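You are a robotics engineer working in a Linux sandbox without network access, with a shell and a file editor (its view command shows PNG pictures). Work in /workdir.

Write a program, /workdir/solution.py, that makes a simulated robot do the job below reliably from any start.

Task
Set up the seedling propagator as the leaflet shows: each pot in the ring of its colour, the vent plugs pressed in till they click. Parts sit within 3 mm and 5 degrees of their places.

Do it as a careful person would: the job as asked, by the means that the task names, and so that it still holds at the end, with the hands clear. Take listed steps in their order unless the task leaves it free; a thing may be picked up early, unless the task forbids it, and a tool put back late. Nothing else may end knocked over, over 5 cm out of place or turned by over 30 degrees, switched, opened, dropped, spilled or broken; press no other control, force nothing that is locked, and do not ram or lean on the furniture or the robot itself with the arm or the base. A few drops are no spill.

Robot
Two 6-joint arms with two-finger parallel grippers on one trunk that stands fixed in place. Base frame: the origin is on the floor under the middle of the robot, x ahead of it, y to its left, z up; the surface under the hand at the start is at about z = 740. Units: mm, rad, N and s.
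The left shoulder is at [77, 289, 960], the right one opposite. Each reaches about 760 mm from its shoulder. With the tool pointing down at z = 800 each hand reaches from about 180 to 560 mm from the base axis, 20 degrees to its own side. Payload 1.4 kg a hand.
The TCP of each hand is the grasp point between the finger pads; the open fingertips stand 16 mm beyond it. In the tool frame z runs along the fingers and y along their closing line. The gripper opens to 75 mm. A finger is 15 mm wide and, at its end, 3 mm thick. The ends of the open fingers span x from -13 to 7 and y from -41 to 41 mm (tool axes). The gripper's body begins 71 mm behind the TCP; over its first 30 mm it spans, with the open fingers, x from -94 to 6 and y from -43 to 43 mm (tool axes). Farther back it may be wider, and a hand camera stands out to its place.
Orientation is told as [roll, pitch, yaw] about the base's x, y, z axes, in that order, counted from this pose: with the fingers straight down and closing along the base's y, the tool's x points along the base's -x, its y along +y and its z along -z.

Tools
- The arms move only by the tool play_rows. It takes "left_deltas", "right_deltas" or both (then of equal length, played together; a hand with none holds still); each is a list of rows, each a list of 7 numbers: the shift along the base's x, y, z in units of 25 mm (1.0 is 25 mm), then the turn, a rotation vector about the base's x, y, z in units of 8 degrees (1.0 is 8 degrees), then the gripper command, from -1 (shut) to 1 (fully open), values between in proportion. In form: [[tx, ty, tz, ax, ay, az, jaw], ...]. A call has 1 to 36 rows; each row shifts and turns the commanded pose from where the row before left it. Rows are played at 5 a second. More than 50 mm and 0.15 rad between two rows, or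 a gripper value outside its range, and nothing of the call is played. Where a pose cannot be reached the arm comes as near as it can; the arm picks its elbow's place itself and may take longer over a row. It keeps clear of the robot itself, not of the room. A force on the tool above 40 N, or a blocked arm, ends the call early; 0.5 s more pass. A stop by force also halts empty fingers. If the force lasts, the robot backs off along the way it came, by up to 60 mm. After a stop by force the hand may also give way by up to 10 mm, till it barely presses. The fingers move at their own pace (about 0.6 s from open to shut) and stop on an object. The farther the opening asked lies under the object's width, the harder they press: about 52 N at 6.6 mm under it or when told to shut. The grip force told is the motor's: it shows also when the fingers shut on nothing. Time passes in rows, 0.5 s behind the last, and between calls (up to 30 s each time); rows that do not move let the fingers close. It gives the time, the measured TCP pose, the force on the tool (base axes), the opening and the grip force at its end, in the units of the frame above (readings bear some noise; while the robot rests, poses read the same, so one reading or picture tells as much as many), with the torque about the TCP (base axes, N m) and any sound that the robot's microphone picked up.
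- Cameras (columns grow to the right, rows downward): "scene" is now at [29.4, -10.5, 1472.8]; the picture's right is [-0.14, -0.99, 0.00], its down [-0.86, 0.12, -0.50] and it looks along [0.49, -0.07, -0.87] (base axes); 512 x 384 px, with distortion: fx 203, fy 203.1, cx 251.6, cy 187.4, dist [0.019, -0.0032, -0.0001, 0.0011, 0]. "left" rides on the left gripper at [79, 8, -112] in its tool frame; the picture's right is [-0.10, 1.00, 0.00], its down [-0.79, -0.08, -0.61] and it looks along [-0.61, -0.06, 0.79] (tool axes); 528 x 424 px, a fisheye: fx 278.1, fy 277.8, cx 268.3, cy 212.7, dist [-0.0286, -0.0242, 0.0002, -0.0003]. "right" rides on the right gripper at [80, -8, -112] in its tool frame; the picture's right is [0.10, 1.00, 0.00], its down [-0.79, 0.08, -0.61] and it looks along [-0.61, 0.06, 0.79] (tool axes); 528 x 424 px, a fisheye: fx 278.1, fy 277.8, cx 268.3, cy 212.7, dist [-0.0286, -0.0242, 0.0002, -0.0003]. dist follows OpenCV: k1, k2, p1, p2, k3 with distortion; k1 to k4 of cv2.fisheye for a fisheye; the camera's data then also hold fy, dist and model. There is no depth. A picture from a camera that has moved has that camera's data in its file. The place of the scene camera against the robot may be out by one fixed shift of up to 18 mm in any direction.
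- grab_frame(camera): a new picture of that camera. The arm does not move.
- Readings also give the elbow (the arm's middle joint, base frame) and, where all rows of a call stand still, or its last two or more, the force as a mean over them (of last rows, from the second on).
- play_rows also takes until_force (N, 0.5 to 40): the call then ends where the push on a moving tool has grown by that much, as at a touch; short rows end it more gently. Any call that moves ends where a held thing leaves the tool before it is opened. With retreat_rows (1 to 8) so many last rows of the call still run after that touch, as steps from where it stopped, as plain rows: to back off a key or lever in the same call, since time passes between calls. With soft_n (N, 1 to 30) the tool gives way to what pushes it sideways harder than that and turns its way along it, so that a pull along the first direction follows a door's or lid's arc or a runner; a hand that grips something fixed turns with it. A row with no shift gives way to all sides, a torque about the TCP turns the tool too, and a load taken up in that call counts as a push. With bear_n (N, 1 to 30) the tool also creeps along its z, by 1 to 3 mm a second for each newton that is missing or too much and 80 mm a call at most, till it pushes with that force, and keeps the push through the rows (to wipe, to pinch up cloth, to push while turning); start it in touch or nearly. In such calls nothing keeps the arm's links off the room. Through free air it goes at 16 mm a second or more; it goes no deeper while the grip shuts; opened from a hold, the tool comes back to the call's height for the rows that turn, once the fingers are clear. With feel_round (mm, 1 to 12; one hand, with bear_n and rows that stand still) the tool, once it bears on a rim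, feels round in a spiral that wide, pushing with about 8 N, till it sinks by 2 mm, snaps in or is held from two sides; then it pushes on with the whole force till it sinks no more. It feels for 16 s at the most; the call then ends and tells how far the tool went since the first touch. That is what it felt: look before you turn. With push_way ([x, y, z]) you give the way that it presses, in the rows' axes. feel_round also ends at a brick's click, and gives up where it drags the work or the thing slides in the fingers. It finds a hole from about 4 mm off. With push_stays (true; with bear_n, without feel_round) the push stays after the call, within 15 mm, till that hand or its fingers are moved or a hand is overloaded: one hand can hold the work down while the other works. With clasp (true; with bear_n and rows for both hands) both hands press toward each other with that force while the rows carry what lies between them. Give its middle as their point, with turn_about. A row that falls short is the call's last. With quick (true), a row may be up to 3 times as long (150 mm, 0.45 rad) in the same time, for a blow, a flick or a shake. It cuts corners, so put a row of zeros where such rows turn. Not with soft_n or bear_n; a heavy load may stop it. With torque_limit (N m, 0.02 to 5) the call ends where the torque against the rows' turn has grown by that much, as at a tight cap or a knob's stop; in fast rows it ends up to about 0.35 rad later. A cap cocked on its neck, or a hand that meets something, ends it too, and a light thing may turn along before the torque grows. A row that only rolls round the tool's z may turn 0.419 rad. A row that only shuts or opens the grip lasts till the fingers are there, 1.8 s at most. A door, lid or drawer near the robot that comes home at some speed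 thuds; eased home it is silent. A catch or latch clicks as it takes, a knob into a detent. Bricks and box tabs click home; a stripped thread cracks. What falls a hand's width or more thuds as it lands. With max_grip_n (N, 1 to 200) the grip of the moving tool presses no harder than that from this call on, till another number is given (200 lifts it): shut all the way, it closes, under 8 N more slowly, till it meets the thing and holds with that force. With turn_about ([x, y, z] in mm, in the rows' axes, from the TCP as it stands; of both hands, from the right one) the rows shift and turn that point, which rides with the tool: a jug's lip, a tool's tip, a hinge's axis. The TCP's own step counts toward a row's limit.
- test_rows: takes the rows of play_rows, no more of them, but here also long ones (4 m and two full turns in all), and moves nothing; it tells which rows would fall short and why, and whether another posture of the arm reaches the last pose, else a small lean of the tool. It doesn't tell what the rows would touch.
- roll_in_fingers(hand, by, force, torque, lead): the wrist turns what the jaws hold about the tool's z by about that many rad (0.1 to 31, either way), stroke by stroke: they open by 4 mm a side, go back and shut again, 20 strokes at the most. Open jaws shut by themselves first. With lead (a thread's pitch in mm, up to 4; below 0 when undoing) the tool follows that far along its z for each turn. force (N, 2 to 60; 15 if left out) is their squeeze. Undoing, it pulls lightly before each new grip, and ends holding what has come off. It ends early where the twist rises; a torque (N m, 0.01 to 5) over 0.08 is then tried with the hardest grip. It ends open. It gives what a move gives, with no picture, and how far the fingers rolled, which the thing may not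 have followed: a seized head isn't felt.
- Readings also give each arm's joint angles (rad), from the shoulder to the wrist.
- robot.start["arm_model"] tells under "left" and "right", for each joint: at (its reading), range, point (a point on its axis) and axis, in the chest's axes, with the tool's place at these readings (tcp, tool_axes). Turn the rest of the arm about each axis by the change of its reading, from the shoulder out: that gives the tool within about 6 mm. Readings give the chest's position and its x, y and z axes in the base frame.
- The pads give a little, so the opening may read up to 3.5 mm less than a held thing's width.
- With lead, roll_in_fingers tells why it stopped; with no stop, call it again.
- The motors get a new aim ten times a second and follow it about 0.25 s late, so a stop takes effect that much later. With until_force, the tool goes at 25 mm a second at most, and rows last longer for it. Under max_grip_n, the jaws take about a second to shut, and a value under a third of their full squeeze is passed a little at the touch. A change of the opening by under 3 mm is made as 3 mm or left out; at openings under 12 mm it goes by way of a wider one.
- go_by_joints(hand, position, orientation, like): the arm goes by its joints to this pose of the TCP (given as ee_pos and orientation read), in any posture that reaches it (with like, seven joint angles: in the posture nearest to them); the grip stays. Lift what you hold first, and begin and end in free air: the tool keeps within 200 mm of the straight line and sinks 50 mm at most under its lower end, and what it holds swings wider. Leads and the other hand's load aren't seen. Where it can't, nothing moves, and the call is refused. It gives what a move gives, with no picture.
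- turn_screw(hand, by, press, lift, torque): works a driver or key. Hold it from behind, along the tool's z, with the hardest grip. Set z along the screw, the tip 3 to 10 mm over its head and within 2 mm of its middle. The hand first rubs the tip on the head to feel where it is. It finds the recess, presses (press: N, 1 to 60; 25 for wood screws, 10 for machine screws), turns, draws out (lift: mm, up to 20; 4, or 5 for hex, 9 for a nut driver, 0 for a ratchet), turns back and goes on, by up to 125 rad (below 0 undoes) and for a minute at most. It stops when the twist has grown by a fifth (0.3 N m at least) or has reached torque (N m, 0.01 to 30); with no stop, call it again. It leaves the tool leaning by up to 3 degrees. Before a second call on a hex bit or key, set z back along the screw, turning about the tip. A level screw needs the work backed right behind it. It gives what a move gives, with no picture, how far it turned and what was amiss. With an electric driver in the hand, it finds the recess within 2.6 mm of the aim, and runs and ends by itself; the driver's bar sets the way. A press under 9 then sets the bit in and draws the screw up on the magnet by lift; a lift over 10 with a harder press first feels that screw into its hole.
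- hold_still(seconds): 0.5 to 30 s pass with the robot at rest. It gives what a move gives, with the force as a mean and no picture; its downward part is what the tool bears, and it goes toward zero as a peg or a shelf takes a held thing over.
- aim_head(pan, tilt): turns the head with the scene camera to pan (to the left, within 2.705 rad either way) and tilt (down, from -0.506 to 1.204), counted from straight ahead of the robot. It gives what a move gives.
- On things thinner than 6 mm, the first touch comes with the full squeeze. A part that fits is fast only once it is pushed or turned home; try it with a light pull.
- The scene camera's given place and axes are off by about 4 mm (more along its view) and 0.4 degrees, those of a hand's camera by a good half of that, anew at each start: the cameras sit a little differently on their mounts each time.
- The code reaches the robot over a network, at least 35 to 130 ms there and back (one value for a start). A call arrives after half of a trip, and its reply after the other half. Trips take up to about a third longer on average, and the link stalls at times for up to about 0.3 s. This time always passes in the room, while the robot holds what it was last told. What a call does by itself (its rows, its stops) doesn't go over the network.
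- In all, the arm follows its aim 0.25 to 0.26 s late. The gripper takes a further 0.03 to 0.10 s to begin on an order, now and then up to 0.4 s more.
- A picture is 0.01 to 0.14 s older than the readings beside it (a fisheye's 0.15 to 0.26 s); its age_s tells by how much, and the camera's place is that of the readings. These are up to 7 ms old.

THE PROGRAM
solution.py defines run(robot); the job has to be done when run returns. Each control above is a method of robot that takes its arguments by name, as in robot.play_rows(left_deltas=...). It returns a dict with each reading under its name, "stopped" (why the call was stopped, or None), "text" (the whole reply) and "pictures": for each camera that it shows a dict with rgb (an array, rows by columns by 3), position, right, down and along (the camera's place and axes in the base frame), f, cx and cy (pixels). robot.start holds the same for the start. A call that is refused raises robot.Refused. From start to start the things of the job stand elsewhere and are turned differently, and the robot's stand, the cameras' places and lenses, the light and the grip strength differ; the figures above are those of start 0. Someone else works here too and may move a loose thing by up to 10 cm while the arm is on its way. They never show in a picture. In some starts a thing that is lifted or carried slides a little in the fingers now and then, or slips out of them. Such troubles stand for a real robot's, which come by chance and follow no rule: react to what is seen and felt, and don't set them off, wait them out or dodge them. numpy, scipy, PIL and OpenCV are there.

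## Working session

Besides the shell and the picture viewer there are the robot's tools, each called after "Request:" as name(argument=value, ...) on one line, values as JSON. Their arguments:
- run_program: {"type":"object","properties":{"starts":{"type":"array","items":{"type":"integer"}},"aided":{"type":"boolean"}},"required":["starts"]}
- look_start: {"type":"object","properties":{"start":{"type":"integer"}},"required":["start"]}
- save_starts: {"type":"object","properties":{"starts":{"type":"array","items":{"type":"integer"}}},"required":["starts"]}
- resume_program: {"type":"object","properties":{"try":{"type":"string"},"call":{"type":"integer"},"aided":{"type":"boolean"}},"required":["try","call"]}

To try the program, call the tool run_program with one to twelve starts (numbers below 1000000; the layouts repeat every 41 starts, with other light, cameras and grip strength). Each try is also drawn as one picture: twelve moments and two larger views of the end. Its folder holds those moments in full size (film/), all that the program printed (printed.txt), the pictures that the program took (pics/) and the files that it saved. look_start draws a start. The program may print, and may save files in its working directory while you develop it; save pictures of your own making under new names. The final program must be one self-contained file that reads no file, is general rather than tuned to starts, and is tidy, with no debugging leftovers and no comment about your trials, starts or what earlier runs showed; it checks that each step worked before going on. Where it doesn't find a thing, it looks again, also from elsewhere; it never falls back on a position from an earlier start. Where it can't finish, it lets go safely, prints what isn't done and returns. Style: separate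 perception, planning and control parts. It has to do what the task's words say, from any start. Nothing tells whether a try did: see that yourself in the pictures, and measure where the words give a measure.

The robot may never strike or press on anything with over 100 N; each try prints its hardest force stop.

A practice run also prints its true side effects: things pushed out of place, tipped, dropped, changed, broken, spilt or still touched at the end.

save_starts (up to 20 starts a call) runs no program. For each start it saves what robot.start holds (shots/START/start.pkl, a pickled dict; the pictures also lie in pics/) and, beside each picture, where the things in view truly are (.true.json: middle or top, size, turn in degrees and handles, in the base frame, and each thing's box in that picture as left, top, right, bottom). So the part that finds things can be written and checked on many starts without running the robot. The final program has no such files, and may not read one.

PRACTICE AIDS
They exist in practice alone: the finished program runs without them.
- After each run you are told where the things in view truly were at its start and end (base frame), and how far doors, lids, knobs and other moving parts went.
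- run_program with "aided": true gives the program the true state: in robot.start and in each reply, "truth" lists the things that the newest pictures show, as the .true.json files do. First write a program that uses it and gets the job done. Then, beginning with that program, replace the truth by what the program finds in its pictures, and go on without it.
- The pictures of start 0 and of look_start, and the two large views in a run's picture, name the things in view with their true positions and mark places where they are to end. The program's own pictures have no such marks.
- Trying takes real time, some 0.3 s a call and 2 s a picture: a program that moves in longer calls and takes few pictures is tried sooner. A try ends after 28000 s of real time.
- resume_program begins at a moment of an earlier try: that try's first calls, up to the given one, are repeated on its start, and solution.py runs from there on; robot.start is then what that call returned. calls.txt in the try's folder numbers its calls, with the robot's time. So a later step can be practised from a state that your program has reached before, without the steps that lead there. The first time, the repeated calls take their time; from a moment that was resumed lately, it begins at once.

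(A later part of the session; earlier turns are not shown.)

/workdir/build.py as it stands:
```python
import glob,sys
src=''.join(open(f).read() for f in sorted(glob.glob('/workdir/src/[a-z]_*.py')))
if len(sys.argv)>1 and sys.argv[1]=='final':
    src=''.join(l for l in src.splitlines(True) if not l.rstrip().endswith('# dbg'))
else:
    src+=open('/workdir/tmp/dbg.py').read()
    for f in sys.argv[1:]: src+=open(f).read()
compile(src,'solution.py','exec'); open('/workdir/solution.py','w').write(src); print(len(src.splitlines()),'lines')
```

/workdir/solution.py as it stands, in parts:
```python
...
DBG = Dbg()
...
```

View /workdir/runs/044_start260/film.png

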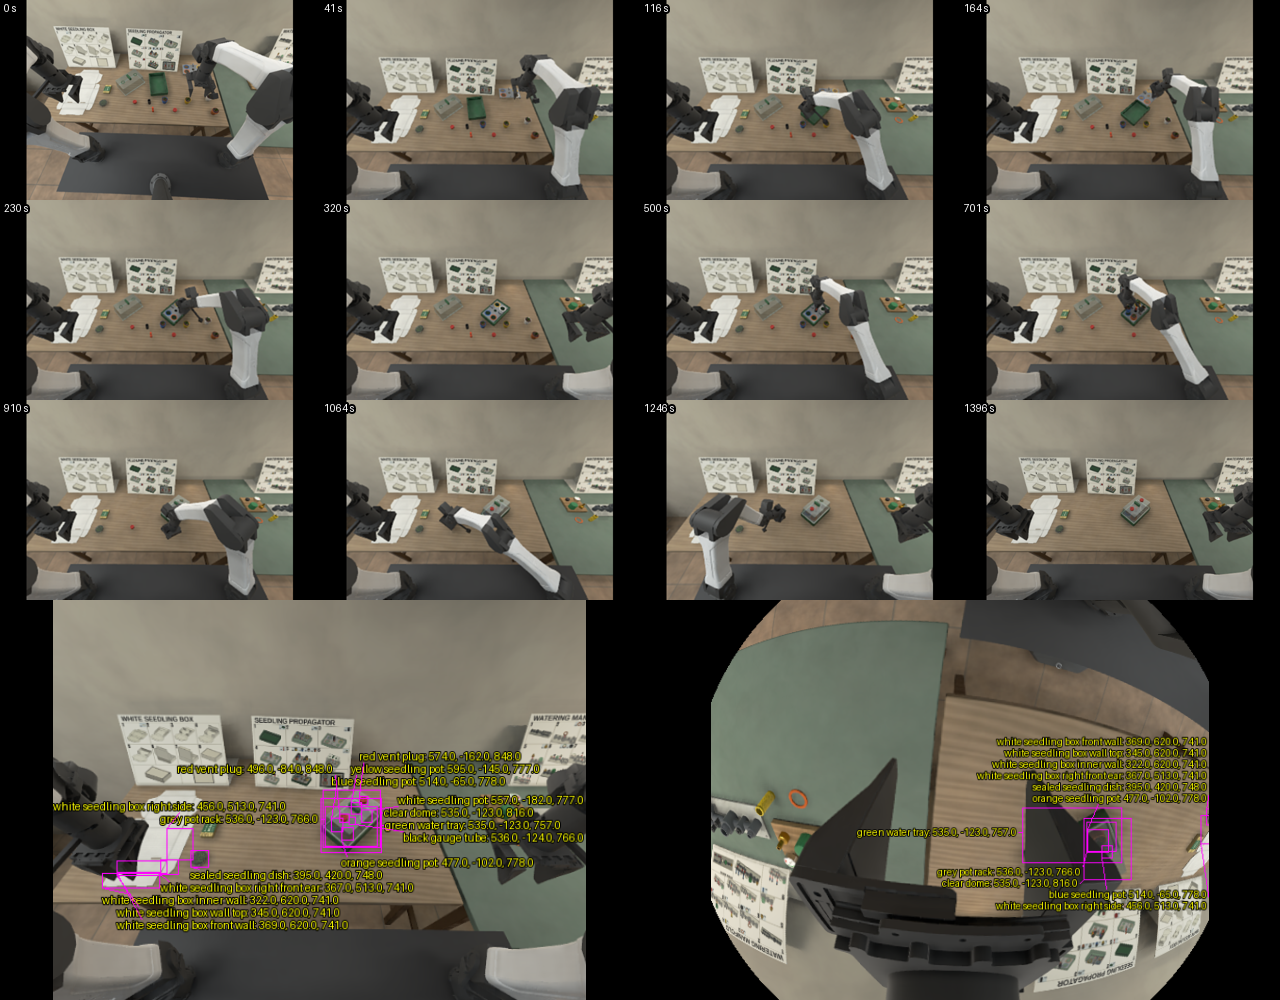

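```bash
cd /workdir; cp -r src tmp/src_044; python build.py final; grep -c "DBG\|dbg" solution.py; awk 'length>120' solution.py | wc -l; sed -n 1,500p solution.py
```

```text
2275 lines
0
0
"""Sets up the seedling propagator: rack, gauge tube, float, four pots, dome and two vent plugs.

The file has four parts: models (geometry of the parts and of the arms), perception (finding the parts and fitting
their outlines to the pictures), planning (grasps, free places and paths) and control (moves and the job's steps).
Units are mm and rad. A pose is a 4 x 4 matrix.
"""
import collections
import contextlib
import functools
import itertools

import cv2
import numpy as np
from scipy import ndimage
from scipy.spatial import ConvexHull
from scipy.spatial.transform import Rotation

TABLE = 740.0
DEG = np.pi / 180
UP = np.array([0.0, 0.0, 1.0])
FINGERS_DOWN = np.diag([-1.0, 1.0, -1.0])
PAD_MIDDLE, FINGER_WIDTH, WIDEST = np.array([1.0, 0.0, 8.0]), 15.0, 75

# The kit's measures that say where the parts go.
TRAY_FLOOR, LEDGE, RIM, PLATE, TUBE_FLOOR, ROOF, STUB = 4.0, 26.0, 34.0, 22.0, 4.0, 78.4, 6.0
RINGS = {"yellow": (56, 27), "white": (56, -27), "blue": (-56, 27), "orange": (-56, -27)}
VENTS = (55.2, -55.2)
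LEAFLET_HALF, LEAFLET_HEIGHT, LEAFLET_LEAN = 210.0, 265.0, 27 * DEG
# The front edge of the deck on which the arms stand.
DECK_FRONT, DECK_TOP = 161.0, 860.0

NEAR, FAR = 0.08, -0.08
COLOURS = ["green", "blue", "yellow", "orange", "coral", "red", "pale", "white", "light", "dark", "wood"]


# ======================================================================================================================
# Models
# ======================================================================================================================

def turn(vector):
    return cv2.Rodrigues(np.asarray(vector, float))[0]


def turn_vector(matrix):
    return Rotation.from_matrix(matrix).as_rotvec()


def turn_between(start, end):
    """The shortest turn, as a vector, that takes one unit vector to another."""
    axis = np.cross(start, end)
    return unit(axis) * np.arctan2(length(axis), start @ end)


def about_y(angle):
    return turn([0, angle, 0])


def about_z(angle):
    return turn([0, 0, angle])


def make_pose(position=(0, 0, 0), axes=None):
    pose = np.eye(4)
    pose[:3, 3] = position
    if axes is not None:
        pose[:3, :3] = axes
    return pose


def inverse(pose):
    return make_pose(-pose[:3, :3].T @ pose[:3, 3], pose[:3, :3].T)


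def carry(pose, points):
    """Points, given in a pose's frame, in its parent's frame. One point may be given with many poses."""
    return np.asarray(points, float) @ np.swapaxes(pose[..., :3, :3], -1, -2) + pose[..., :3, 3]


def shifted(pose, shift):
    return make_pose(pose[:3, 3] + shift, pose[:3, :3])


def nudged(pose, step):
    """The pose after a shift (step[:3]) and a turn about its own origin (step[3:]), both in its parent's axes."""
    return make_pose(pose[:3, 3] + step[:3], turn(step[3:]) @ pose[:3, :3])


def step_between(start, end):
    return np.r_[end[:3, 3] - start[:3, 3], turn_vector(end[:3, :3] @ start[:3, :3].T)]


def heading(pose):
    return np.arctan2(pose[1, 0], pose[0, 0])


def lean(pose):
    return np.arccos(np.clip(pose[2, 2], -1, 1))


def is_lying(pose):
    return abs(pose[2, 2]) < 0.75


def length(vector):
    return np.linalg.norm(vector, axis=-1)


def unit(vector):
    return vector / np.maximum(length(vector), 1e-9)[..., None]


def ramp(value, start, end):
    return np.clip((value - start) / (end - start), 0, 1)


def circle(radius, z, centre=(0, 0), count=40):
    angle = np.arange(count) * 2 * np.pi / count
    return np.c_[centre[0] + radius * np.cos(angle), centre[1] + radius * np.sin(angle), np.full(count, float(z))]


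def rectangle(half_x, half_y, z):
    return np.array([[half_x, half_y, z], [-half_x, half_y, z], [-half_x, -half_y, z], [half_x, -half_y, z]], float)


def along_line(corners, eye, spacing):
    """Points on a closed line at even steps of the angle of sight, with the line's direction at each."""
    sides = np.roll(corners, -1, 0) - corners
    sight = corners + sides / 2 - eye
    ends = np.r_[0, np.cumsum(length(np.cross(sides, unit(sight))) / length(sight) + 1e-9)]
    count = int(np.clip(ends[-1] / spacing, 8, 160))
    marks = (np.arange(count) + 0.5) * ends[-1] / count
    side = np.searchsorted(ends, marks) - 1
    part = (marks - ends[side]) / (ends[side + 1] - ends[side])
    return corners[side] + sides[side] * part[:, None], unit(sides[side])


class Solid:
    """A convex piece of a part. Its outline is looked for in pictures if it has a colour."""

    def __init__(self, vertices, colour=None, clear=False):
        self.vertices = np.asarray(vertices, float)
        self.colour, self.clear = colour, clear
        self.planes = np.unique(ConvexHull(self.vertices).equations.round(5), axis=0)
        self.centre = (self.vertices.min(0) + self.vertices.max(0)) / 2
        self.radius = length(self.vertices - self.centre).max()

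    def distance(self, points):
        """About the distance of points from the solid, below zero inside it."""
        return (points @ self.planes[:, :3].T + self.planes[:, 3]).max(-1)

    def blocks(self, eye, points, grown):
        """Which of the sight lines from the eye to the points pass through the solid, grown by a margin."""
        sight = points - eye
        near = length(np.cross(unit(sight), self.centre - eye)) < self.radius + 2 * abs(grown)
        if near.any():
            height = self.planes[:, :3] @ eye + self.planes[:, 3] - grown
            rate = sight[near] @ self.planes[:, :3].T
            crossing = -height / np.where(np.abs(rate) < 1e-9, 1e-9, rate)
            enter = np.where(rate <= -1e-9, crossing, 0).max(1)
            leave = np.where(rate > -1e-9, crossing, 1).min(1)
            near[near] = enter < leave
        return near

    def outline(self, eye):
        """The vertices on the solid's silhouette, in order."""
        along = unit(self.centre - eye)
        side = unit(np.cross(along, [0.31, 0.95, 0.04]))
        sight = self.vertices - eye
        flat = sight @ np.array([side, np.cross(along, side)]).T / np.maximum(sight @ along, 1)[:, None]
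        return self.vertices[cv2.convexHull(flat.astype(np.float32), returnPoints=False).ravel()]


def box(xs, ys, zs, colour=None, clear=False):
    return Solid(list(itertools.product(xs, ys, zs)), colour, clear)


def lathe(profile, colour=None, count=40):
    """A convex solid of revolution, from (radius, height) pairs."""
    return Solid(np.vstack([circle(radius, z, count=count) for radius, z in profile]), colour)


class Mark:
    """A closed level line on a part that shows as an edge, with a colour on its inner or its outer side.

    With facing above (or below) zero it is used just where its outward normal points toward (or away from) the eye by
    that much. Some marks are used just from within some distance, or within some range of the sight line's steepness.
    """

    def __init__(self, corners, colour, inside, facing=0.0, within=np.inf, steep=(0.04, 1)):
        self.corners, self.colour, self.inside = corners, colour, inside
        self.facing, self.within, self.steep = facing, within, steep

    def shows_from(self, eye):
        sight = eye - self.corners.mean(0)
        return self.steep[0] < unit(sight)[2] <= self.steep[1] and length(sight) < self.within


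class Grip:
    """A way to hold a part: where, along which line and how hard the fingers close, and how low their tips go."""

    def __init__(self, place, azimuth, width, low, top, squeeze=200, cost=0.0):
        self.place, self.azimuth, self.width, self.low, self.top = place, azimuth, width, low, top
        self.squeeze, self.cost, self.depth = squeeze, cost, top - low

    def opening(self, gap):
        return min(round(self.width + gap), WIDEST)

    def extra_gap(self, skew):
        """How much wider the part is for fingers that come askew."""
        return (self.width + FINGER_WIDTH * abs(np.sin(skew))) / np.cos(skew) - self.width

    def tool(self, tilt):
        """The tool's pose in the part's frame, leaning by the tilt about the closing line."""
        axes = about_z(self.azimuth - np.pi / 2) @ about_y(-tilt) @ FINGERS_DOWN
        height = self.low + 7 * (np.cos(tilt) + abs(np.sin(tilt)))
        return make_pose(np.r_[self.place, height] - axes @ PAD_MIDDLE, axes)


class Rest:
    """A way in which a part rests on the table: its pose in a level frame below its origin, and grips in that frame."""

    def __init__(self, vertices, leaning, grips):
        vertices = vertices @ about_y(leaning).T
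        self.pose, self.grips = make_pose(-vertices[:, 2].min() * UP, about_y(leaning)), grips
        self.bounds = np.c_[vertices.min(0), vertices.max(0)][:2]
        self.lies, self.is_upturned = is_lying(self.pose), leaning == np.pi

    def sole(self, margin):
        """Points all over the part's footprint, widened by a margin, in the part's frame."""
        xs, ys = (np.linspace(low, high, int((high - low) / 18) + 2) for low, high in self.bounds + [-margin, margin])
        return carry(inverse(self.pose), list(itertools.product(xs, ys, [0])))

    def below(self, pose):
        """The pose in which a part that is about in this attitude comes to rest."""
        way = pose[:2, 2] if self.lies else (pose @ inverse(self.pose))[:2, 0]
        return make_pose([*pose[:2, 3], TABLE], about_z(np.arctan2(way[1], way[0]))) @ self.pose


class Kind:
    """The shape of a part. Its frame has the origin in the middle of its foot, x along its length and z up.

    The bulk is what the hand keeps clear of, the veil a clear shell that dims what lies behind it, and the backdrops
    are coloured faces against which another part of that colour does not show.
    """

    def __init__(self, name, solids, marks=(), grips=(), is_round=False, *, bulk=None, veil=None, backdrops=(),
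                 snaps=False):
        self.name, self.solids, self.marks, self.is_round = name, solids, marks, is_round
        self.bulk, self.veil, self.backdrops, self.snaps = bulk or solids, veil, backdrops, snaps
        self.vertices = np.vstack([solid.vertices for solid in solids])
        self.hull = box(*np.c_[self.vertices.min(0), self.vertices.max(0)])
        self.height, self.is_flat = self.vertices[:, 2].max(), bool(backdrops)
        self.rests = [Rest(self.vertices, 0, grips)]
        self.turns = np.array([make_pose(axes=about_z(a * DEG)) for a in range(0, 360, 15 if is_round else 180)])

    def may_lie(self, leaning, *waists):
        """Adds that the part may lie on its side, where it is gripped across at one of some heights, the first best."""
        rest, upright = Rest(self.vertices, leaning * DEG, []), self.rests[0].grips[0]
        for rank, (x, y, z) in enumerate(carry(rest.pose, np.outer(waists, UP))):
            rest.grips += [Grip((x, y), side * np.pi / 2, upright.width, low, 2 * z, upright.squeeze, cost + 8 * rank)
                           for side in (1, -1) for low, cost in ((max(z - 10, 1.8), 0), (0.8 * z, 2))]
        self.rests.append(rest)
        return self

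    def may_stand_on_head(self, low, top):
        self.rests.append(Rest(self.vertices, np.pi, [Grip((0, 0), 0, self.rests[0].grips[0].width, low, top)]))
        return self

    def rest_at(self, pose):
        return min(self.rests, key=lambda rest: abs(lean(rest.pose) - lean(pose)))

    def edges(self, eye, spacing):
        """The edge points that the part does not hide itself: places, directions, outward ways and colours."""
        found = []
        for solid in (solid for solid in self.solids if solid.colour):
            points, ways = along_line(solid.outline(eye), eye, spacing)
            outward = unit(np.cross(ways, points - eye))
            outward *= np.sign(((points - solid.centre) * outward).sum(1))[:, None]
            beside, keep = points + 0.8 * outward, np.ones(len(points), bool)
            for other in (other for other in self.solids if other is not solid):
                if other.colour == solid.colour:
                    keep &= ~other.blocks(eye, eye + 3 * (beside - eye), 0)
                elif not other.clear and not solid.clear:
                    keep &= ~other.blocks(eye, beside, 0)
            found.append((points[keep], ways[keep], outward[keep], np.full(keep.sum(), COLOURS.index(solid.colour))))
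        for mark in (mark for mark in self.marks if mark.shows_from(eye)):
            points, ways = along_line(mark.corners, eye, spacing)
            outward = np.cross(ways, UP)
            keep = np.sign(mark.facing) * (unit(eye - points) * outward).sum(1) >= abs(mark.facing)
            for other in (other for other in self.solids if not other.clear):
                keep &= ~other.blocks(eye, points + 3.5 * unit(eye - points), 0.3)
            outward = outward if mark.inside else -outward
            found.append((points[keep], ways[keep], outward[keep], np.full(keep.sum(), COLOURS.index(mark.colour))))
        return [np.concatenate(column) for column in zip(*found)]


def bevelled_box(half_x, half_y, low, high, bevel, colour, clear=False):
    sides = [rectangle(half_x - dx, half_y - bevel + dx, z) for z in (low + bevel, high - bevel) for dx in (0, bevel)]
    ends = [rectangle(half_x - bevel, half_y - bevel, z) for z in (low, high)]
    return Solid(np.vstack(sides + ends), colour, clear)


def make_tray():
    solids = [bevelled_box(101, 66, 0, RIM, 1.6, "green", clear=True), box((-100, 100), (-65, 65), (0, TRAY_FLOOR - 1))]
    grips = []
    for side in (1, -1):
        for inner_x, inner_y, top in ((97.8, 63, RIM - 0.3), (91, 55.8, LEDGE)):
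            solids += [box((side * inner_x, side * 100), (-65, 65), (0, top)),
                       box((-100, 100), (side * inner_y, side * 65), (0, top))]
        grips += [Grip((side * 96, 0), 0, 10, 12, RIM), Grip((0, side * 61), np.pi / 2, 10, 12, RIM)]
    steps = [(97.8, 63, RIM, False), (97.8, 63, LEDGE, True), (91, 55.8, LEDGE, False), (91, 55.8, TRAY_FLOOR, True)]
    marks = [Mark(rectangle(x, y, z), "light", inside, FAR, 300) for x, y, z, inside in steps]
    marks += [Mark(rectangle(100.6, 65.6, RIM - 1.2), "light", True, NEAR, 200),
              Mark(rectangle(97.8, 63, RIM), "light", False, NEAR, 200)]
    return Kind("tray", solids, marks, grips, bulk=solids[1:])


def make_rack():
    """The rack is held by a tab or, where those are out of reach, by the edge of its plate beside a hole."""
    solids, grips = [box((-89.6, 89.6), (-54.55, 54.55), (PLATE - 1, PLATE), "pale")], []
    for side in (1, -1):
        solids += [box((-3.5, 3.5), (side * 26, side * 52), (PLATE, 44))]
        solids += [box((x - 4, x + 4), (side * 46, side * 53), (0, PLATE - 1)) for x in (-84, 84)]
        grips += [Grip((0, side * 39), 0, 7, 28, 44), Grip((0, side * 39), np.pi / 2, 26, 28, 44)]
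    marks = [Mark(circle(11.75, PLATE), "light", False, NEAR)]
    for colour, (x, y) in RINGS.items():
        marks += [Mark(circle(24.5, PLATE + 0.2, (x, y)), colour, True),
                  Mark(circle(19.25, PLATE + 0.2, (x, y)), colour, False, NEAR)]
        grips += [Grip((np.sign(x) * 81, y), 0, 16, 12, PLATE, cost=6),
                  Grip((x, np.sign(y) * 49), np.pi / 2, 10, 12, PLATE, cost=6)]
    disks = [(24.5, place, colour) for colour, place in RINGS.items()] + [(12.5, (0, 0), "dark")]
    disks = [Solid(np.vstack([circle(radius, z, place, 16) for z in (PLATE - 1, PLATE)]), colour)
             for radius, place, colour in disks]
    return Kind("rack", solids, marks, grips, backdrops=[solids[0], *disks])


def make_dome():
    shell = Solid(np.vstack([rectangle(95.1, 59.6, 0), rectangle(95.1, 59.6, 10.5), rectangle(87.4, 52.8, ROOF + 0.6)]),
                  "pale", clear=True)
    marks = [Mark(rectangle(95.1, 59.6, 10.5), "light", True, FAR),
             Mark(rectangle(93.8, 59.1, 10.5), "light", False, NEAR)]
    for x in VENTS:
        marks += [Mark(circle(14, ROOF, (x, 0)), "green", True), Mark(circle(9.55, ROOF, (x, 0)), "green", False)]
    return Kind("dome", [shell, bevelled_box(6.5, 23.55, ROOF - 0.6, 100, 1.2, "green")], marks,
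                [Grip((0, 0), 0, 13, 84, 100), Grip((0, 0), np.pi / 2, 47, 84, 100)], veil=shell)


def make_pot(colour):
    shade = "pale" if colour == "white" else colour
    solids = [lathe([(15.4, 0), (19.1, 33.6)], shade), lathe([(21, 33.6), (21, 43.3)], shade),
              lathe([(3, 43.3), (15, 56), (12, 68)], count=10)]
    inner, outer = circle(18.9, 43.3), circle(21, 43.3)
    marks = [Mark(inner, "light", False, 0.2, 290), Mark(inner, colour, False, within=260, steep=(0.92, 1))]
    if colour == "white":
        marks = [Mark(inner, colour, False, within=260), Mark(outer, colour, True, within=260)]
    return Kind(colour + " pot", solids, marks, [Grip((0, 0), 0, 42, 29, 45, 30)], True).may_lie(80.5, 38.5)


def make_tube():
    solids = [lathe([(9.6, 0), (10.88, 1.2), (10.88, 43.7), (10.55, 44)], "dark")]
    marks = [Mark(circle(7.3, 42.5), "light", False, FAR, steep=(0.04, 0.9)),
             Mark(circle(8.1, 43.8), "light", False, steep=(0.9, 1))]
    return Kind("tube", solids, marks, [Grip((0, 0), 0, 22, 30, 44)], True).may_lie(90, 34, 6).may_stand_on_head(24, 44)


def make_float():
    solids = [lathe([(6.4, 0), (6.77, 0.6), (6.77, 30.1), (3.1, 31.1)], "coral"),
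              lathe([(3.1, 31), (3.1, 50)], "coral"),
              lathe([(3.1, 49.5), (5.83, 51.8), (5.83, 65.3), (5.1, 66)], "coral")]
    return Kind("float", solids, [], [Grip((0, 0), 0, 12, 52, 66)], True).may_lie(90, 58, 8)


def make_plug():
    solids = [lathe([(13.8, STUB - 0.3), (13.8, 18.5), (12.3, 20)], "red"), lathe([(9, 0), (9, STUB)], "red")]
    marks = [Mark(circle(radius, 20), "dark", inside, within=210, steep=(0.3, 1))
             for radius, inside in ((9.6, True), (7.9, False))]
    plug = Kind("plug", solids, marks, [Grip((0, 0), 0, 28, 10, 20)], True, snaps=True)
    return plug.may_lie(90, 14).may_lie(50, 13).may_stand_on_head(3, 20)


def make_deck():
    return Kind("deck", [box((-100, DECK_FRONT), (-455, 455), (DECK_TOP - 20, DECK_TOP))])


class OpenFingers:
    """The outline of the open fingers, as the hand's own camera sees it."""
    name, solids, is_round, is_flat = "fingers", (), False, False
    OUTLINE = np.array([[-46.9, 1.95, -32.8], [-7.05, 0, 13.9], [7.9, 0, 14.1], [6.6, 3.04, 12], [6.1, 7.72, -12.1],
                        [7.3, 22.65, -51.3]])

    def __init__(self, opening):
        self.outlines = [(self.OUTLINE + [0, opening / 2, 0]) * [1, side, 1] for side in (1, -1)]

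    def edges(self, eye, spacing):
        found = []
        for outline, k in itertools.product(self.outlines, (0, 3, 4)):
            points = np.linspace(outline[k], outline[k + 1], 32)[3:-3]
            ways = np.tile(unit(outline[k + 1] - outline[k]), (len(points), 1))
            outward = unit(np.cross(ways, points - eye))
            outward *= np.sign(outward[:, 1] * outline[0, 1])[:, None] * (1 if k else -1)
            found.append((points, ways, outward, np.full(len(points), COLOURS.index("dark"))))
        return [np.concatenate(column) for column in zip(*found)]


# Level cuts through a finger: z, the ends in x, and the thickness.
FINGER_CUTS = np.array([[15, -7, 8, 3], [-12, -29, 7, 8], [-33, -50, 7, 16], [-55, -94, 7, 24], [-70, -94, 7, 24]])


@functools.lru_cache(maxsize=None)
def hand_kind(opening):
    """The fingers and the gripper's body in the tool's frame."""
    solids = [box((-94, 8), (-60, 60), (-101, -68))]
    for side, cuts in itertools.product((1, -1), (FINGER_CUTS[:2], FINGER_CUTS[1:3], FINGER_CUTS[2:])):
        corners = [(x, side * (opening / 2 + y), z) for z, *xs, thick in cuts for x in xs for y in (0, thick)]
        solids.append(Solid(corners))
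    return Kind("hand", solids)


@functools.lru_cache(maxsize=None)
def hand_points(*openings):
    """Points on the fingers, and on the body, the wrist and the camera with some room around, in the tool's frame."""
    points = []
    for opening, z in itertools.product(openings, (15, 11, 6, 0, -8, -18, -30, -42)):
        back, front, thick = (np.interp(-z, -FINGER_CUTS[:, 0], FINGER_CUTS[:, k]) for k in (1, 2, 3))
        points += [(x, side * (opening / 2 + y), z) for x in np.linspace(back, front, 3) for y in (0, thick)
                   for side in (1, -1)]
    points += [(x, y, z) for x, z in np.linspace([-97, -55], [12, -63], 5) for y in np.linspace(-60, 60, 6)]
    points += itertools.product([-100, 12], np.linspace(-60, 60, 6), [-105])
    points += itertools.product([5], [-30, 0, 30], [-140, -180, -220, -260])
    points += [(x, y, z) for x, y, _ in circle(90, 0, (-44, 0), 14)[3:12] for z in (-132, -200)]
    points += [(87 + x, y, z - 122) for x, z, _ in circle(25, 0, count=8) for y in (-28, 0, 28)]
    return np.array(points, float)


class Arm:
    """The kinematics of one arm."""
    LIMITS = np.array([[-2.583, -1.536, 0.42, -1.536, 0.035, -2.059], [3.019, 2.059, 3.054, 1.536, 3.107, 2.059]]).T
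    STIFFNESS = 1000 * np.array([80.0, 80, 80, 10, 10, 10])
    SHOULDER, UPPER, FORE, WRIST, TOOL = 20, 264, np.array([245, 0, 60]), 74, np.array([44, 0, 166.3])
    FLANGE = np.array([[0, 0, 1], [0, 1, 0], [-1, 0, 0]], float)

    def __init__(self, side):
        self.side, self.sign = side, 1 if side == "left" else -1
        self.base = np.array([60.0, 300 * self.sign, 960])

    def chain(self, joints):
        """The tool's pose, and the twist that each joint gives it (velocity at the origin, then the axis)."""
        ways = np.array([[0, 0, -self.sign], [0, 1, 0], [0, 1, 0], [0, 1, 0], [0, 0, self.sign], [-self.sign, 0, 0]])
        links = [[self.SHOULDER, 0, 0], [0, 0, self.UPPER], self.FORE, [self.WRIST, 0, 0], [0, 0, 0],
                 self.FLANGE @ self.TOOL]
        point, axes, points, lines = self.base, np.eye(3), [], []
        for angle, way, link in zip(joints - np.array([0, 0, 1, 0, 1, 0]) * np.pi / 2, ways, links):
            points.append(point)
            lines.append(axes @ way)
            axes = axes @ turn(angle * way)
            point = point + axes @ link
        return make_pose(point, axes @ self.FLANGE), np.c_[np.cross(points, lines), lines].T

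    def forward(self, joints):
        return self.chain(joints)[0]

    def jacobian(self, joints, point):
        """How a point that rides with the tool shifts, and how the tool turns, with each joint."""
        twists = self.chain(joints)[1]
        return np.vstack([twists[:3] + np.cross(twists[3:].T, point).T, twists[3:]])

    def inverse(self, poses):
        """The joints for one or many poses of the tool. Where a pose is out of reach, the elbow is past its limit."""
        axes = poses[..., :3, :3]
        x, y, z = np.moveaxis(poses[..., :3, 3] - axes @ self.TOOL - self.base, -1, 0)
        yaw = np.arctan2(y, x)
        cos, sin, flange = np.cos(yaw)[..., None], np.sin(yaw)[..., None], axes @ self.FLANGE.T
        ahead = cos * flange[..., 0, :] + sin * flange[..., 1, :]
        aside = cos * flange[..., 1, :] - sin * flange[..., 0, :]
        pitch = np.arctan2(-flange[..., 2, 0], ahead[..., 0])
        out, up = np.hypot(x, y) - self.SHOULDER - self.WRIST * np.cos(pitch), z + self.WRIST * np.sin(pitch)
        fore = length(self.FORE)
        stretch = (out ** 2 + up ** 2 - self.UPPER ** 2 - fore ** 2) / (2 * self.UPPER * fore)
        bend = np.arccos(np.clip(stretch, -1, 0.989)) - np.clip(7 * (stretch - 0.989), 0, 2)
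        shoulder = np.arctan2(out, up) - np.arctan2(fore * np.sin(bend), self.UPPER + fore * np.cos(bend))
        elbow = bend + np.arctan2(self.FORE[2], self.FORE[0])
        return np.stack([-self.sign * yaw, shoulder, elbow, pitch - shoulder - elbow + np.pi / 2,
                         np.pi / 2 + self.sign * np.arcsin(np.clip(aside[..., 0], -1, 1)),
                         -self.sign * np.arctan2(-aside[..., 2], aside[..., 1])], -1)

    def margin(self, joints):
        """How far the joints are from the nearest limit; the stretched arm counts as one."""
        return np.minimum(joints - self.LIMITS[:, 0], self.LIMITS[:, 1] - joints).min(-1)

    def within(self, joints, elbow=0.46):
        """The joints with the hand drawn in till the elbow is bent this much, and kept off their limits."""
        joints = joints + np.maximum(elbow - joints[..., 2:3], 0) * np.array([0, -0.49, 1, -0.51, 0, 0])
        return np.clip(joints, self.LIMITS[:, 0] + 0.04, self.LIMITS[:, 1] - 0.04)


# ======================================================================================================================
# Perception
# ======================================================================================================================

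WOOD_CHROMA = np.array([0.13, -0.17])
```

```bash
cd /workdir; sed -n 500,860p solution.py
```

```text
WOOD_CHROMA = np.array([0.13, -0.17])
# For the first six COLOURS, seen from the wood's chroma: hue (degrees), its half width, least and full strength.
HUES = [(192, 27, 0.14, 0.36), (135, 25, 0.27, 0.45), (277, 20, 0.12, 0.35), (326, 24, 0.10, 0.30),
        (339, 17, 0.20, 0.50), (4, 15, 0.18, 0.45)]
# Through the dome only these colours show, as a faint tint.
VEILED = [COLOURS.index(colour) for colour in ("blue", "yellow", "orange", "coral")]
TINTS = np.array([[np.cos(hue * DEG), np.sin(hue * DEG)] for hue, *_ in HUES]) / 0.14


def spread(level=0.0, upright=0.0, tilt=0.0, yaw=0.0):
    """Standard deviations of a pose: in x and y, in z, and (in degrees) about x and y and about z."""
    return np.array([level, level, upright, tilt * DEG, tilt * DEG, yaw * DEG])


# How a part may lie off in the fingers (in the tool's axes) when they have just closed, how it may slide there, and
# how it may turn there when it catches on something.
IN_HAND = np.array([0.8, 0.5, 0.8, 0.6 * DEG, 1.5 * DEG, 0.6 * DEG])
SLIDING = np.array([0.7, 0.1, 0.7, 0.2 * DEG, 1.2 * DEG, 0.2 * DEG])
TURNING = np.array([0, 0, 0, 0, 3 * DEG, 0])


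class View:
    """A picture of a hand's fisheye camera, with one map for each colour that the parts have."""

    def __init__(self, picture, camera):
        self.rgb = picture["rgb"].astype(np.float32)
        self.size = np.array(self.rgb.shape[1::-1])
        self.focal = np.array([picture["f"], picture["fy"]])
        self.middle = np.array([picture["cx"], picture["cy"]])
        self.dist = np.r_[1, picture["dist"]]
        self.field = self.shows(np.indices(self.size).T)
        self.chroma, light = self._against_wood(camera)
        self.maps = self._colour_maps(self.chroma, light)

    def pixels(self, local):
        """The pixels of points given in the camera's own frame."""
        radius = np.hypot(local[..., 0], local[..., 1]) + 1e-9
        angle = np.minimum(np.arctan2(radius, local[..., 2]), 1.4)
        bent = angle * np.polyval(self.dist[::-1], angle ** 2)
        return local[..., :2] * (bent / radius)[..., None] * self.focal + self.middle

    def shows(self, pixels):
        return ((pixels > 4) & (pixels < self.size - 5)).all(-1) & (length(pixels - self.middle) < 0.93 * self.focal[0])

    @staticmethod
    def sample(image, pixels):
        """An image's values at a two-dimensional array of pixels."""
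        return cv2.remap(image, pixels.astype(np.float32), None, cv2.INTER_LINEAR, borderMode=cv2.BORDER_REPLICATE)

    def lookup(self, pixels, colours, veiled):
        """How much of its own colour each pixel has."""
        column, row = np.moveaxis(np.clip(np.rint(pixels), 0, self.size - 1).astype(int), -1, 0)
        values = self.maps[row, column, colours]
        if veiled.any():
            values = np.where(veiled, (self.chroma[row, column] * TINTS[colours * veiled]).sum(-1), values)
        return values

    def _against_wood(self, camera):
        """Chroma and brightness, counted from those of the table's wood to be rid of the camera's colour cast."""
        logs = np.log(cv2.GaussianBlur(self.rgb, (0, 0), 0.7) + 12)
        chroma, light = logs[..., [0, 2]] - logs[..., 1:2], logs.mean(-1)
        table = np.moveaxis(np.mgrid[200:760:8, -560:480:8, TABLE:TABLE + 1], 0, -1)[:, :, 0]
        spots = self.pixels(carry(inverse(camera), table))
        tones, lights = (self.sample(image, spots)[self.shows(spots)] for image in (chroma, light))
        wood, level = WOOD_CHROMA, np.median(light)
        for reach in (0.15, 0.1, 0.07):
            alike = (length(tones - wood) < reach) & (lights > 4.1)
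            if alike.sum() > 20:
                wood, level = np.median(tones[alike], 0), np.median(lights[alike])
        return chroma - wood.astype(np.float32), light - np.float32(level)

    @staticmethod
    def _colour_maps(away, light):
        hue, strength = np.arctan2(away[..., 1], away[..., 0]) / np.float32(DEG), length(away)
        maps = [ramp(strength, low, high) * ramp(np.abs((hue - middle + 180) % 360 - 180), width + 6, width - 6)
                for middle, width, low, high in HUES]
        neutral = ramp(away @ np.float32([-0.6, 0.8]), 0.03, 0.15) * ramp(length(away + WOOD_CHROMA), 0.28, 0.16)
        pale = neutral * ramp(light, -0.75, -0.45)
        maps += [pale, 0.6 * pale + light, light / 0.6, -light / 0.6, ramp(strength, 0.15, 0.09)]
        return np.stack(maps, -1).astype(np.float32)


class HeadView(View):
    """A picture of the head's camera, which has an ordinary lens."""

    def pixels(self, local):
        flat = np.clip(local[..., :2] / np.maximum(local[..., 2:], 1), -1.7, 1.7)
        return flat * np.polyval(self.dist[2::-1], (flat ** 2).sum(-1))[..., None] * self.focal + self.middle

    def shows(self, pixels):
        return ((pixels > 1) & (pixels < self.size - 2)).all(-1)


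def camera_pose(picture):
    axes = np.array([picture["right"], picture["down"], picture["along"]], float).T
    return make_pose(picture["position"], turn(turn_vector(axes)))


def find_leaflets(picture):
    """The poses of the leaflets' feet, from the paper's lower and side edges in a picture of the head's camera."""
    camera = camera_pose(picture)
    view = HeadView(picture, camera)
    paper = cv2.GaussianBlur(np.clip(view.maps[..., COLOURS.index("white")], 0, 1), (0, 0), 0.6)
    probes = []
    for inset in (7, -12):
        edge = [(inset, y) for y in np.linspace(-195, 195, 14)]
        edge += [(up, side * (LEAFLET_HALF - inset)) for up in np.linspace(20, 140, 7) for side in (1, -1)]
        probes += [(up * np.sin(LEAFLET_LEAN), y, up * np.cos(LEAFLET_LEAN)) for up, y in edge]
    feet = np.moveaxis(np.mgrid[500:960:6, -700:900:8, TABLE:TABLE + 1], 0, -1).reshape(-1, 1, 3)
    yaws, scores = np.arange(-20, 21, 2) * DEG, []
    for yaw in yaws:
        values = view.sample(paper, view.pixels(carry(inverse(camera), feet + probes @ about_z(yaw).T)))
        inside, outside = np.split(values, 2, axis=1)
        scores.append((inside - outside).mean(1))
    best, found = np.max(scores, 0), []
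    while best.max() > 0.42:
        k = np.argmax(best)
        found.append(make_pose(feet[k, 0], about_z(yaws[np.argmax(np.array(scores)[:, k])])))
        best[np.abs(feet[:, 0, 1] - feet[k, 0, 1]) < 2 * LEAFLET_HALF] = 0
    return found


class Frame:
    """A pose relative to a parent frame, or to the base if it has none."""

    def __init__(self, parent=None, pose=np.eye(4)):
        self.parent, self.pose = parent, pose

    @property
    def world(self):
        return self.parent.world @ self.pose if self.parent else self.pose

    def lineage(self):
        return [self] + (self.parent.lineage() if self.parent else [])

    @property
    def root(self):
        return self.lineage()[-1]

    def move_by(self, step):
        self.pose = nudged(self.pose, step)

    def twists(self):
        """The twist in the base frame that each of the six numbers of a step gives."""
        axes = self.parent.world[:3, :3] if self.parent else np.eye(3)
        return np.block([[axes, np.cross(self.world[:3, 3], axes.T).T], [np.zeros((3, 3)), axes]])


class Thing(Frame):
    def __init__(self, kind, parent=None, pose=np.eye(4)):
        super().__init__(parent, pose)
        self.kind = kind

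    @property
    def middle(self):
        return carry(self.world, self.kind.hull.centre)

    @property
    def rest(self):
        return self.kind.rest_at(self.world)

    def spread(self, level, upright=0.0, tilt=0.0, yaw=0.0):
        """Standard deviations for this thing's pose. How a round thing is turned does not matter while it stands."""
        return spread(level, upright, tilt, 0 if self.kind.is_round and not is_lying(self.world) else yaw)


class Posture(Frame):
    """The tool's pose as the joints' readings give it, with offsets for the sag that the motors do not see."""

    def __init__(self, arm, parent):
        super().__init__(parent)
        self.arm, self.joints, self.offsets = arm, np.zeros(6), np.zeros(6)

    def read(self, joints):
        self.joints = joints
        self.pose, self._twists = self.arm.chain(joints + self.offsets)

    def move_by(self, step):
        self.offsets = self.offsets + step
        self.read(self.joints)

    def twists(self):
        return self._twists


class Belief:
    """The frames whose poses are estimated, with the covariance of their errors (a Kalman filter's state)."""

    def __init__(self):
        self.frames, self.covariance = [], np.zeros((0, 0))

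    def slot(self, frame):
        return slice(6 * self.frames.index(frame), 6 * self.frames.index(frame) + 6)

    def reset(self, frame, deviations, keep=0.0):
        """Forgets the frame's error, or all but a part of it, and gives it these deviations anew."""
        if frame not in self.frames:
            self.frames.append(frame)
            self.covariance = np.pad(self.covariance, (0, 6))
        self.covariance[self.slot(frame)] *= keep
        self.covariance[:, self.slot(frame)] *= keep
        self.loosen(frame, np.maximum(deviations, spread(0.02, 0.02, 0.005, 0.005)) * np.sqrt(1 - keep ** 2))

    def loosen(self, frame, deviations, pivot=None):
        """Adds doubt to a frame's pose; it turns about its origin or about a pivot, given in its parent's frame."""
        steps = np.diag(deviations)
        if pivot is not None:
            steps[:3] += np.cross(steps[3:].T, frame.pose[:3, 3] - pivot).T
        self.covariance[self.slot(frame), self.slot(frame)] += steps @ steps.T

    def slopes(self, frame, points, ways):
        """How points that ride on a frame shift along the given ways, for a step of each estimated frame."""
        wrenches, slopes = np.c_[ways, np.cross(points, ways)], np.zeros((len(points), len(self.covariance)))
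        for link in (link for link in frame.lineage() if link in self.frames):
            slopes[:, self.slot(link)] = wrenches @ link.twists()
        return slopes

    def pin(self, frame, deviation):
        """Takes in that the frame's origin is where it is thought to be, within this deviation."""
        slopes = self.slopes(frame, np.tile(frame.world[:3, 3], (3, 1)), np.eye(3))
        shared = slopes @ self.covariance
        self.covariance -= shared.T @ np.linalg.solve(shared @ slopes.T + deviation ** 2 * np.eye(3), shared)


class Track:
    """What one picture shows of one thing: how many edge points, which part of all, and how well they match."""

    def __init__(self, thing):
        self.thing, self.count, self.seen, self.match, self.fill = thing, 0, 0.0, 0.0, 0.0

    def choose_edges(self, view, camera, screens):
        """Picks the edge points that are neither hidden nor seen against their own colour; gives their number."""
        own, eye = self.thing.world, camera[:3, 3]
        edges = self.thing.kind.edges(carry(inverse(own), eye), 0.011)
        world = carry(own, edges[0])
        keep = view.shows(view.pixels(carry(inverse(camera), world)))
        veiled, mute = np.zeros((2, len(world)), bool)
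        world += 2.5 * unit(eye - world)
        for other in screens:
            back = inverse(other.world)
            start, ends = carry(back, eye), carry(back, world)
            if other is not self.thing and keep.any() and other.kind.hull.blocks(start, ends, 2).any():
                for solid in (solid for solid in other.kind.solids if not solid.clear):
                    keep &= ~solid.blocks(start, ends, 3.0 if other.kind.is_flat else 1.0)
                if other.kind.veil:
                    veiled |= other.kind.veil.blocks(start, ends, 0)
            for backdrop in other.kind.backdrops if self.thing.kind.is_round else ():
                mute |= (edges[3] == COLOURS.index(backdrop.colour)) & backdrop.blocks(start, 2 * ends - start, 0)
        self.seen = (keep & ~veiled).sum() / max(len(keep), 1)
        if self.thing.kind.is_flat:
            self.seen *= ramp(unit(eye - carry(own, PLATE * UP)) @ own[:3, 2], 0.15, 0.4)
        keep &= ~mute & (~veiled | np.isin(edges[3], VEILED))
        self.points, self.ways, self.outward, self.colours, self.veiled = (array[keep] for array in (*edges, veiled))
        self.count = int(keep.sum())
        return self.count

    @property
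    def good(self):
        return self.count >= 10 and self.match >= 0.42

    @property
    def convincing(self):
        return self.match >= 0.6 and self.in_view > 0.5

    @property
    def absent(self):
        return self.in_view > 0.7 and self.match < 0.3

    @property
    def quality(self):
        return self.match * ramp(self.fill, 0.15, 0.6)

    @property
    def evidence(self):
        return self.count * (self.match - 0.35)

    def beats(self, other):
        return self.evidence > 1.15 * max(other.evidence, 0) + 2

    @property
    def balance(self):
        """The number of edge points that are borne out, less that of the others."""
        return self.count * (2 * self.match - 1)

    @property
    def in_view(self):
        return np.sqrt(ramp(self.count, 8, 24 if self.thing.kind.is_round else 150) * ramp(self.seen, 0.1, 0.8))


class Fit:
    """Updates a belief from one picture, by fitting the things' outlines to the edges in it."""

    def __init__(self, view, camera, belief, things, screens):
        self.view, self.camera, self.belief, self.screens = view, camera, belief, screens
        self.tracks = {thing: Track(thing) for thing in things}
        self.prior = np.linalg.inv(belief.covariance)
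        self.normal, self.drift = self.prior, np.zeros(len(self.prior))

    def run(self):
        """Fits all things, then fits again without those that the picture does not bear out."""
        tracks = self._settle(list(self.tracks.values()), (6, 4, 3, 2), search=True)
        self._settle([track for track in tracks if track.good], (2, 1.5))
        self.belief.covariance = np.linalg.inv(self.normal)
        return self.tracks

    def _settle(self, tracks, reaches, search=False):
        for k, reach in enumerate(reaches):
            if k % 2 == 0:
                camera = self.camera.world
                tracks = [track for track in tracks if track.choose_edges(self.view, camera, self.screens) >= 10]
            for track in tracks:
                self._find_edges(track, reach, self._best_shift(track) if search and k == 0 else 0)
            for scale in (reach, reach / 2, reach / 3):
                self._improve(tracks, scale)
        return tracks

    def _draw(self, track):
        """The pixels of the edge points, and the normals there, which point away from the colour."""
        to_camera = inverse(self.camera.world) @ track.thing.world
        pixels, ahead, out = (self.view.pixels(carry(to_camera, track.points + 0.05 * way))
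                              for way in (0, track.ways, track.outward))
        normals = unit(ahead - pixels)[:, ::-1] * [1, -1]
        track.normals = normals * np.where(((out - pixels) * normals).sum(1) < 0, -1, 1)[:, None]
        track.found = pixels
        return pixels, track.normals

    def _best_shift(self, track):
        """The shift in the picture, within the belief's doubt, at which the outline meets its colours best."""
        pixels, normals = self._draw(track)
        slopes = self._misses(track)[1][::4]
        reach = min(3.5 * np.sqrt(((slopes @ self.belief.covariance) * slopes).sum(1).max()), 40)
        if reach < 3:
            return 0
        stride = max(1, len(pixels) // 90)
        pixels, normals, *colours = (array[::stride] for array in (pixels, normals, track.colours, track.veiled))
        shifts = 2.0 * np.array(list(itertools.product(range(-int(reach / 2), int(reach / 2) + 1), repeat=2)))
        spots = pixels + shifts[:, None]
        fall = self.view.lookup(spots - 2 * normals, *colours) - self.view.lookup(spots + 2 * normals, *colours)
        return shifts[np.argmax(np.clip(fall, -0.3, 0.6).mean(1) * (1 - 0.25 * (length(shifts) / reach) ** 2))]

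    def _find_edges(self, track, reach, shift):
        """Searches across each edge point for the end of its colour, then for the steepest change beside that."""
        pixels, normals = self._draw(track)
        steps = np.arange(-reach - 3, reach + 3.1, 0.5)
        lines = [(pixels + shift + k * normals[:, ::-1] * [1, -1])[:, None] + steps[:, None] * normals[:, None]
                 for k in (-1, 0, 1)]
        colour = sum(self.view.lookup(line, track.colours[:, None], track.veiled[:, None]) for line in lines) / 3
        rgb = sum(self.view.sample(self.view.rgb, line) for line in lines) / 3
        fall = -6.4 * ndimage.gaussian_filter1d(colour, 1.5, order=1, mode="nearest")
        rows = np.arange(len(pixels))
        best = np.argmax((fall * np.exp(-0.5 * (steps / reach) ** 2))[:, 6:-6], 1) + 6
        strength = ramp(fall[rows, best], 0.05, 0.3)
        contrast = unit(rgb[rows, best + 3] - rgb[rows, best - 3])
        steep = (ndimage.gaussian_filter1d(rgb, 1.2, axis=1, order=1, mode="nearest") * contrast[:, None]).sum(-1)
        for _ in range(3):
            best += np.argmax([steep[rows, best + k] for k in (-1, 0, 1)], 0) - 1
        before, peak, after = (steep[rows, best + k] for k in (-1, 0, 1))
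        offset = steps[best] + 0.25 * np.clip((before - after) / np.minimum(before - 2 * peak + after, -1e-6), -1, 1)
        track.found = pixels + shift + offset[:, None] * normals
        track.weights = strength * ramp(peak, 0.7, 2.5) * (peak >= np.maximum(before, after))
        filled = np.clip(colour[:, 1:len(steps) // 2].max(1), 0, 1)
```

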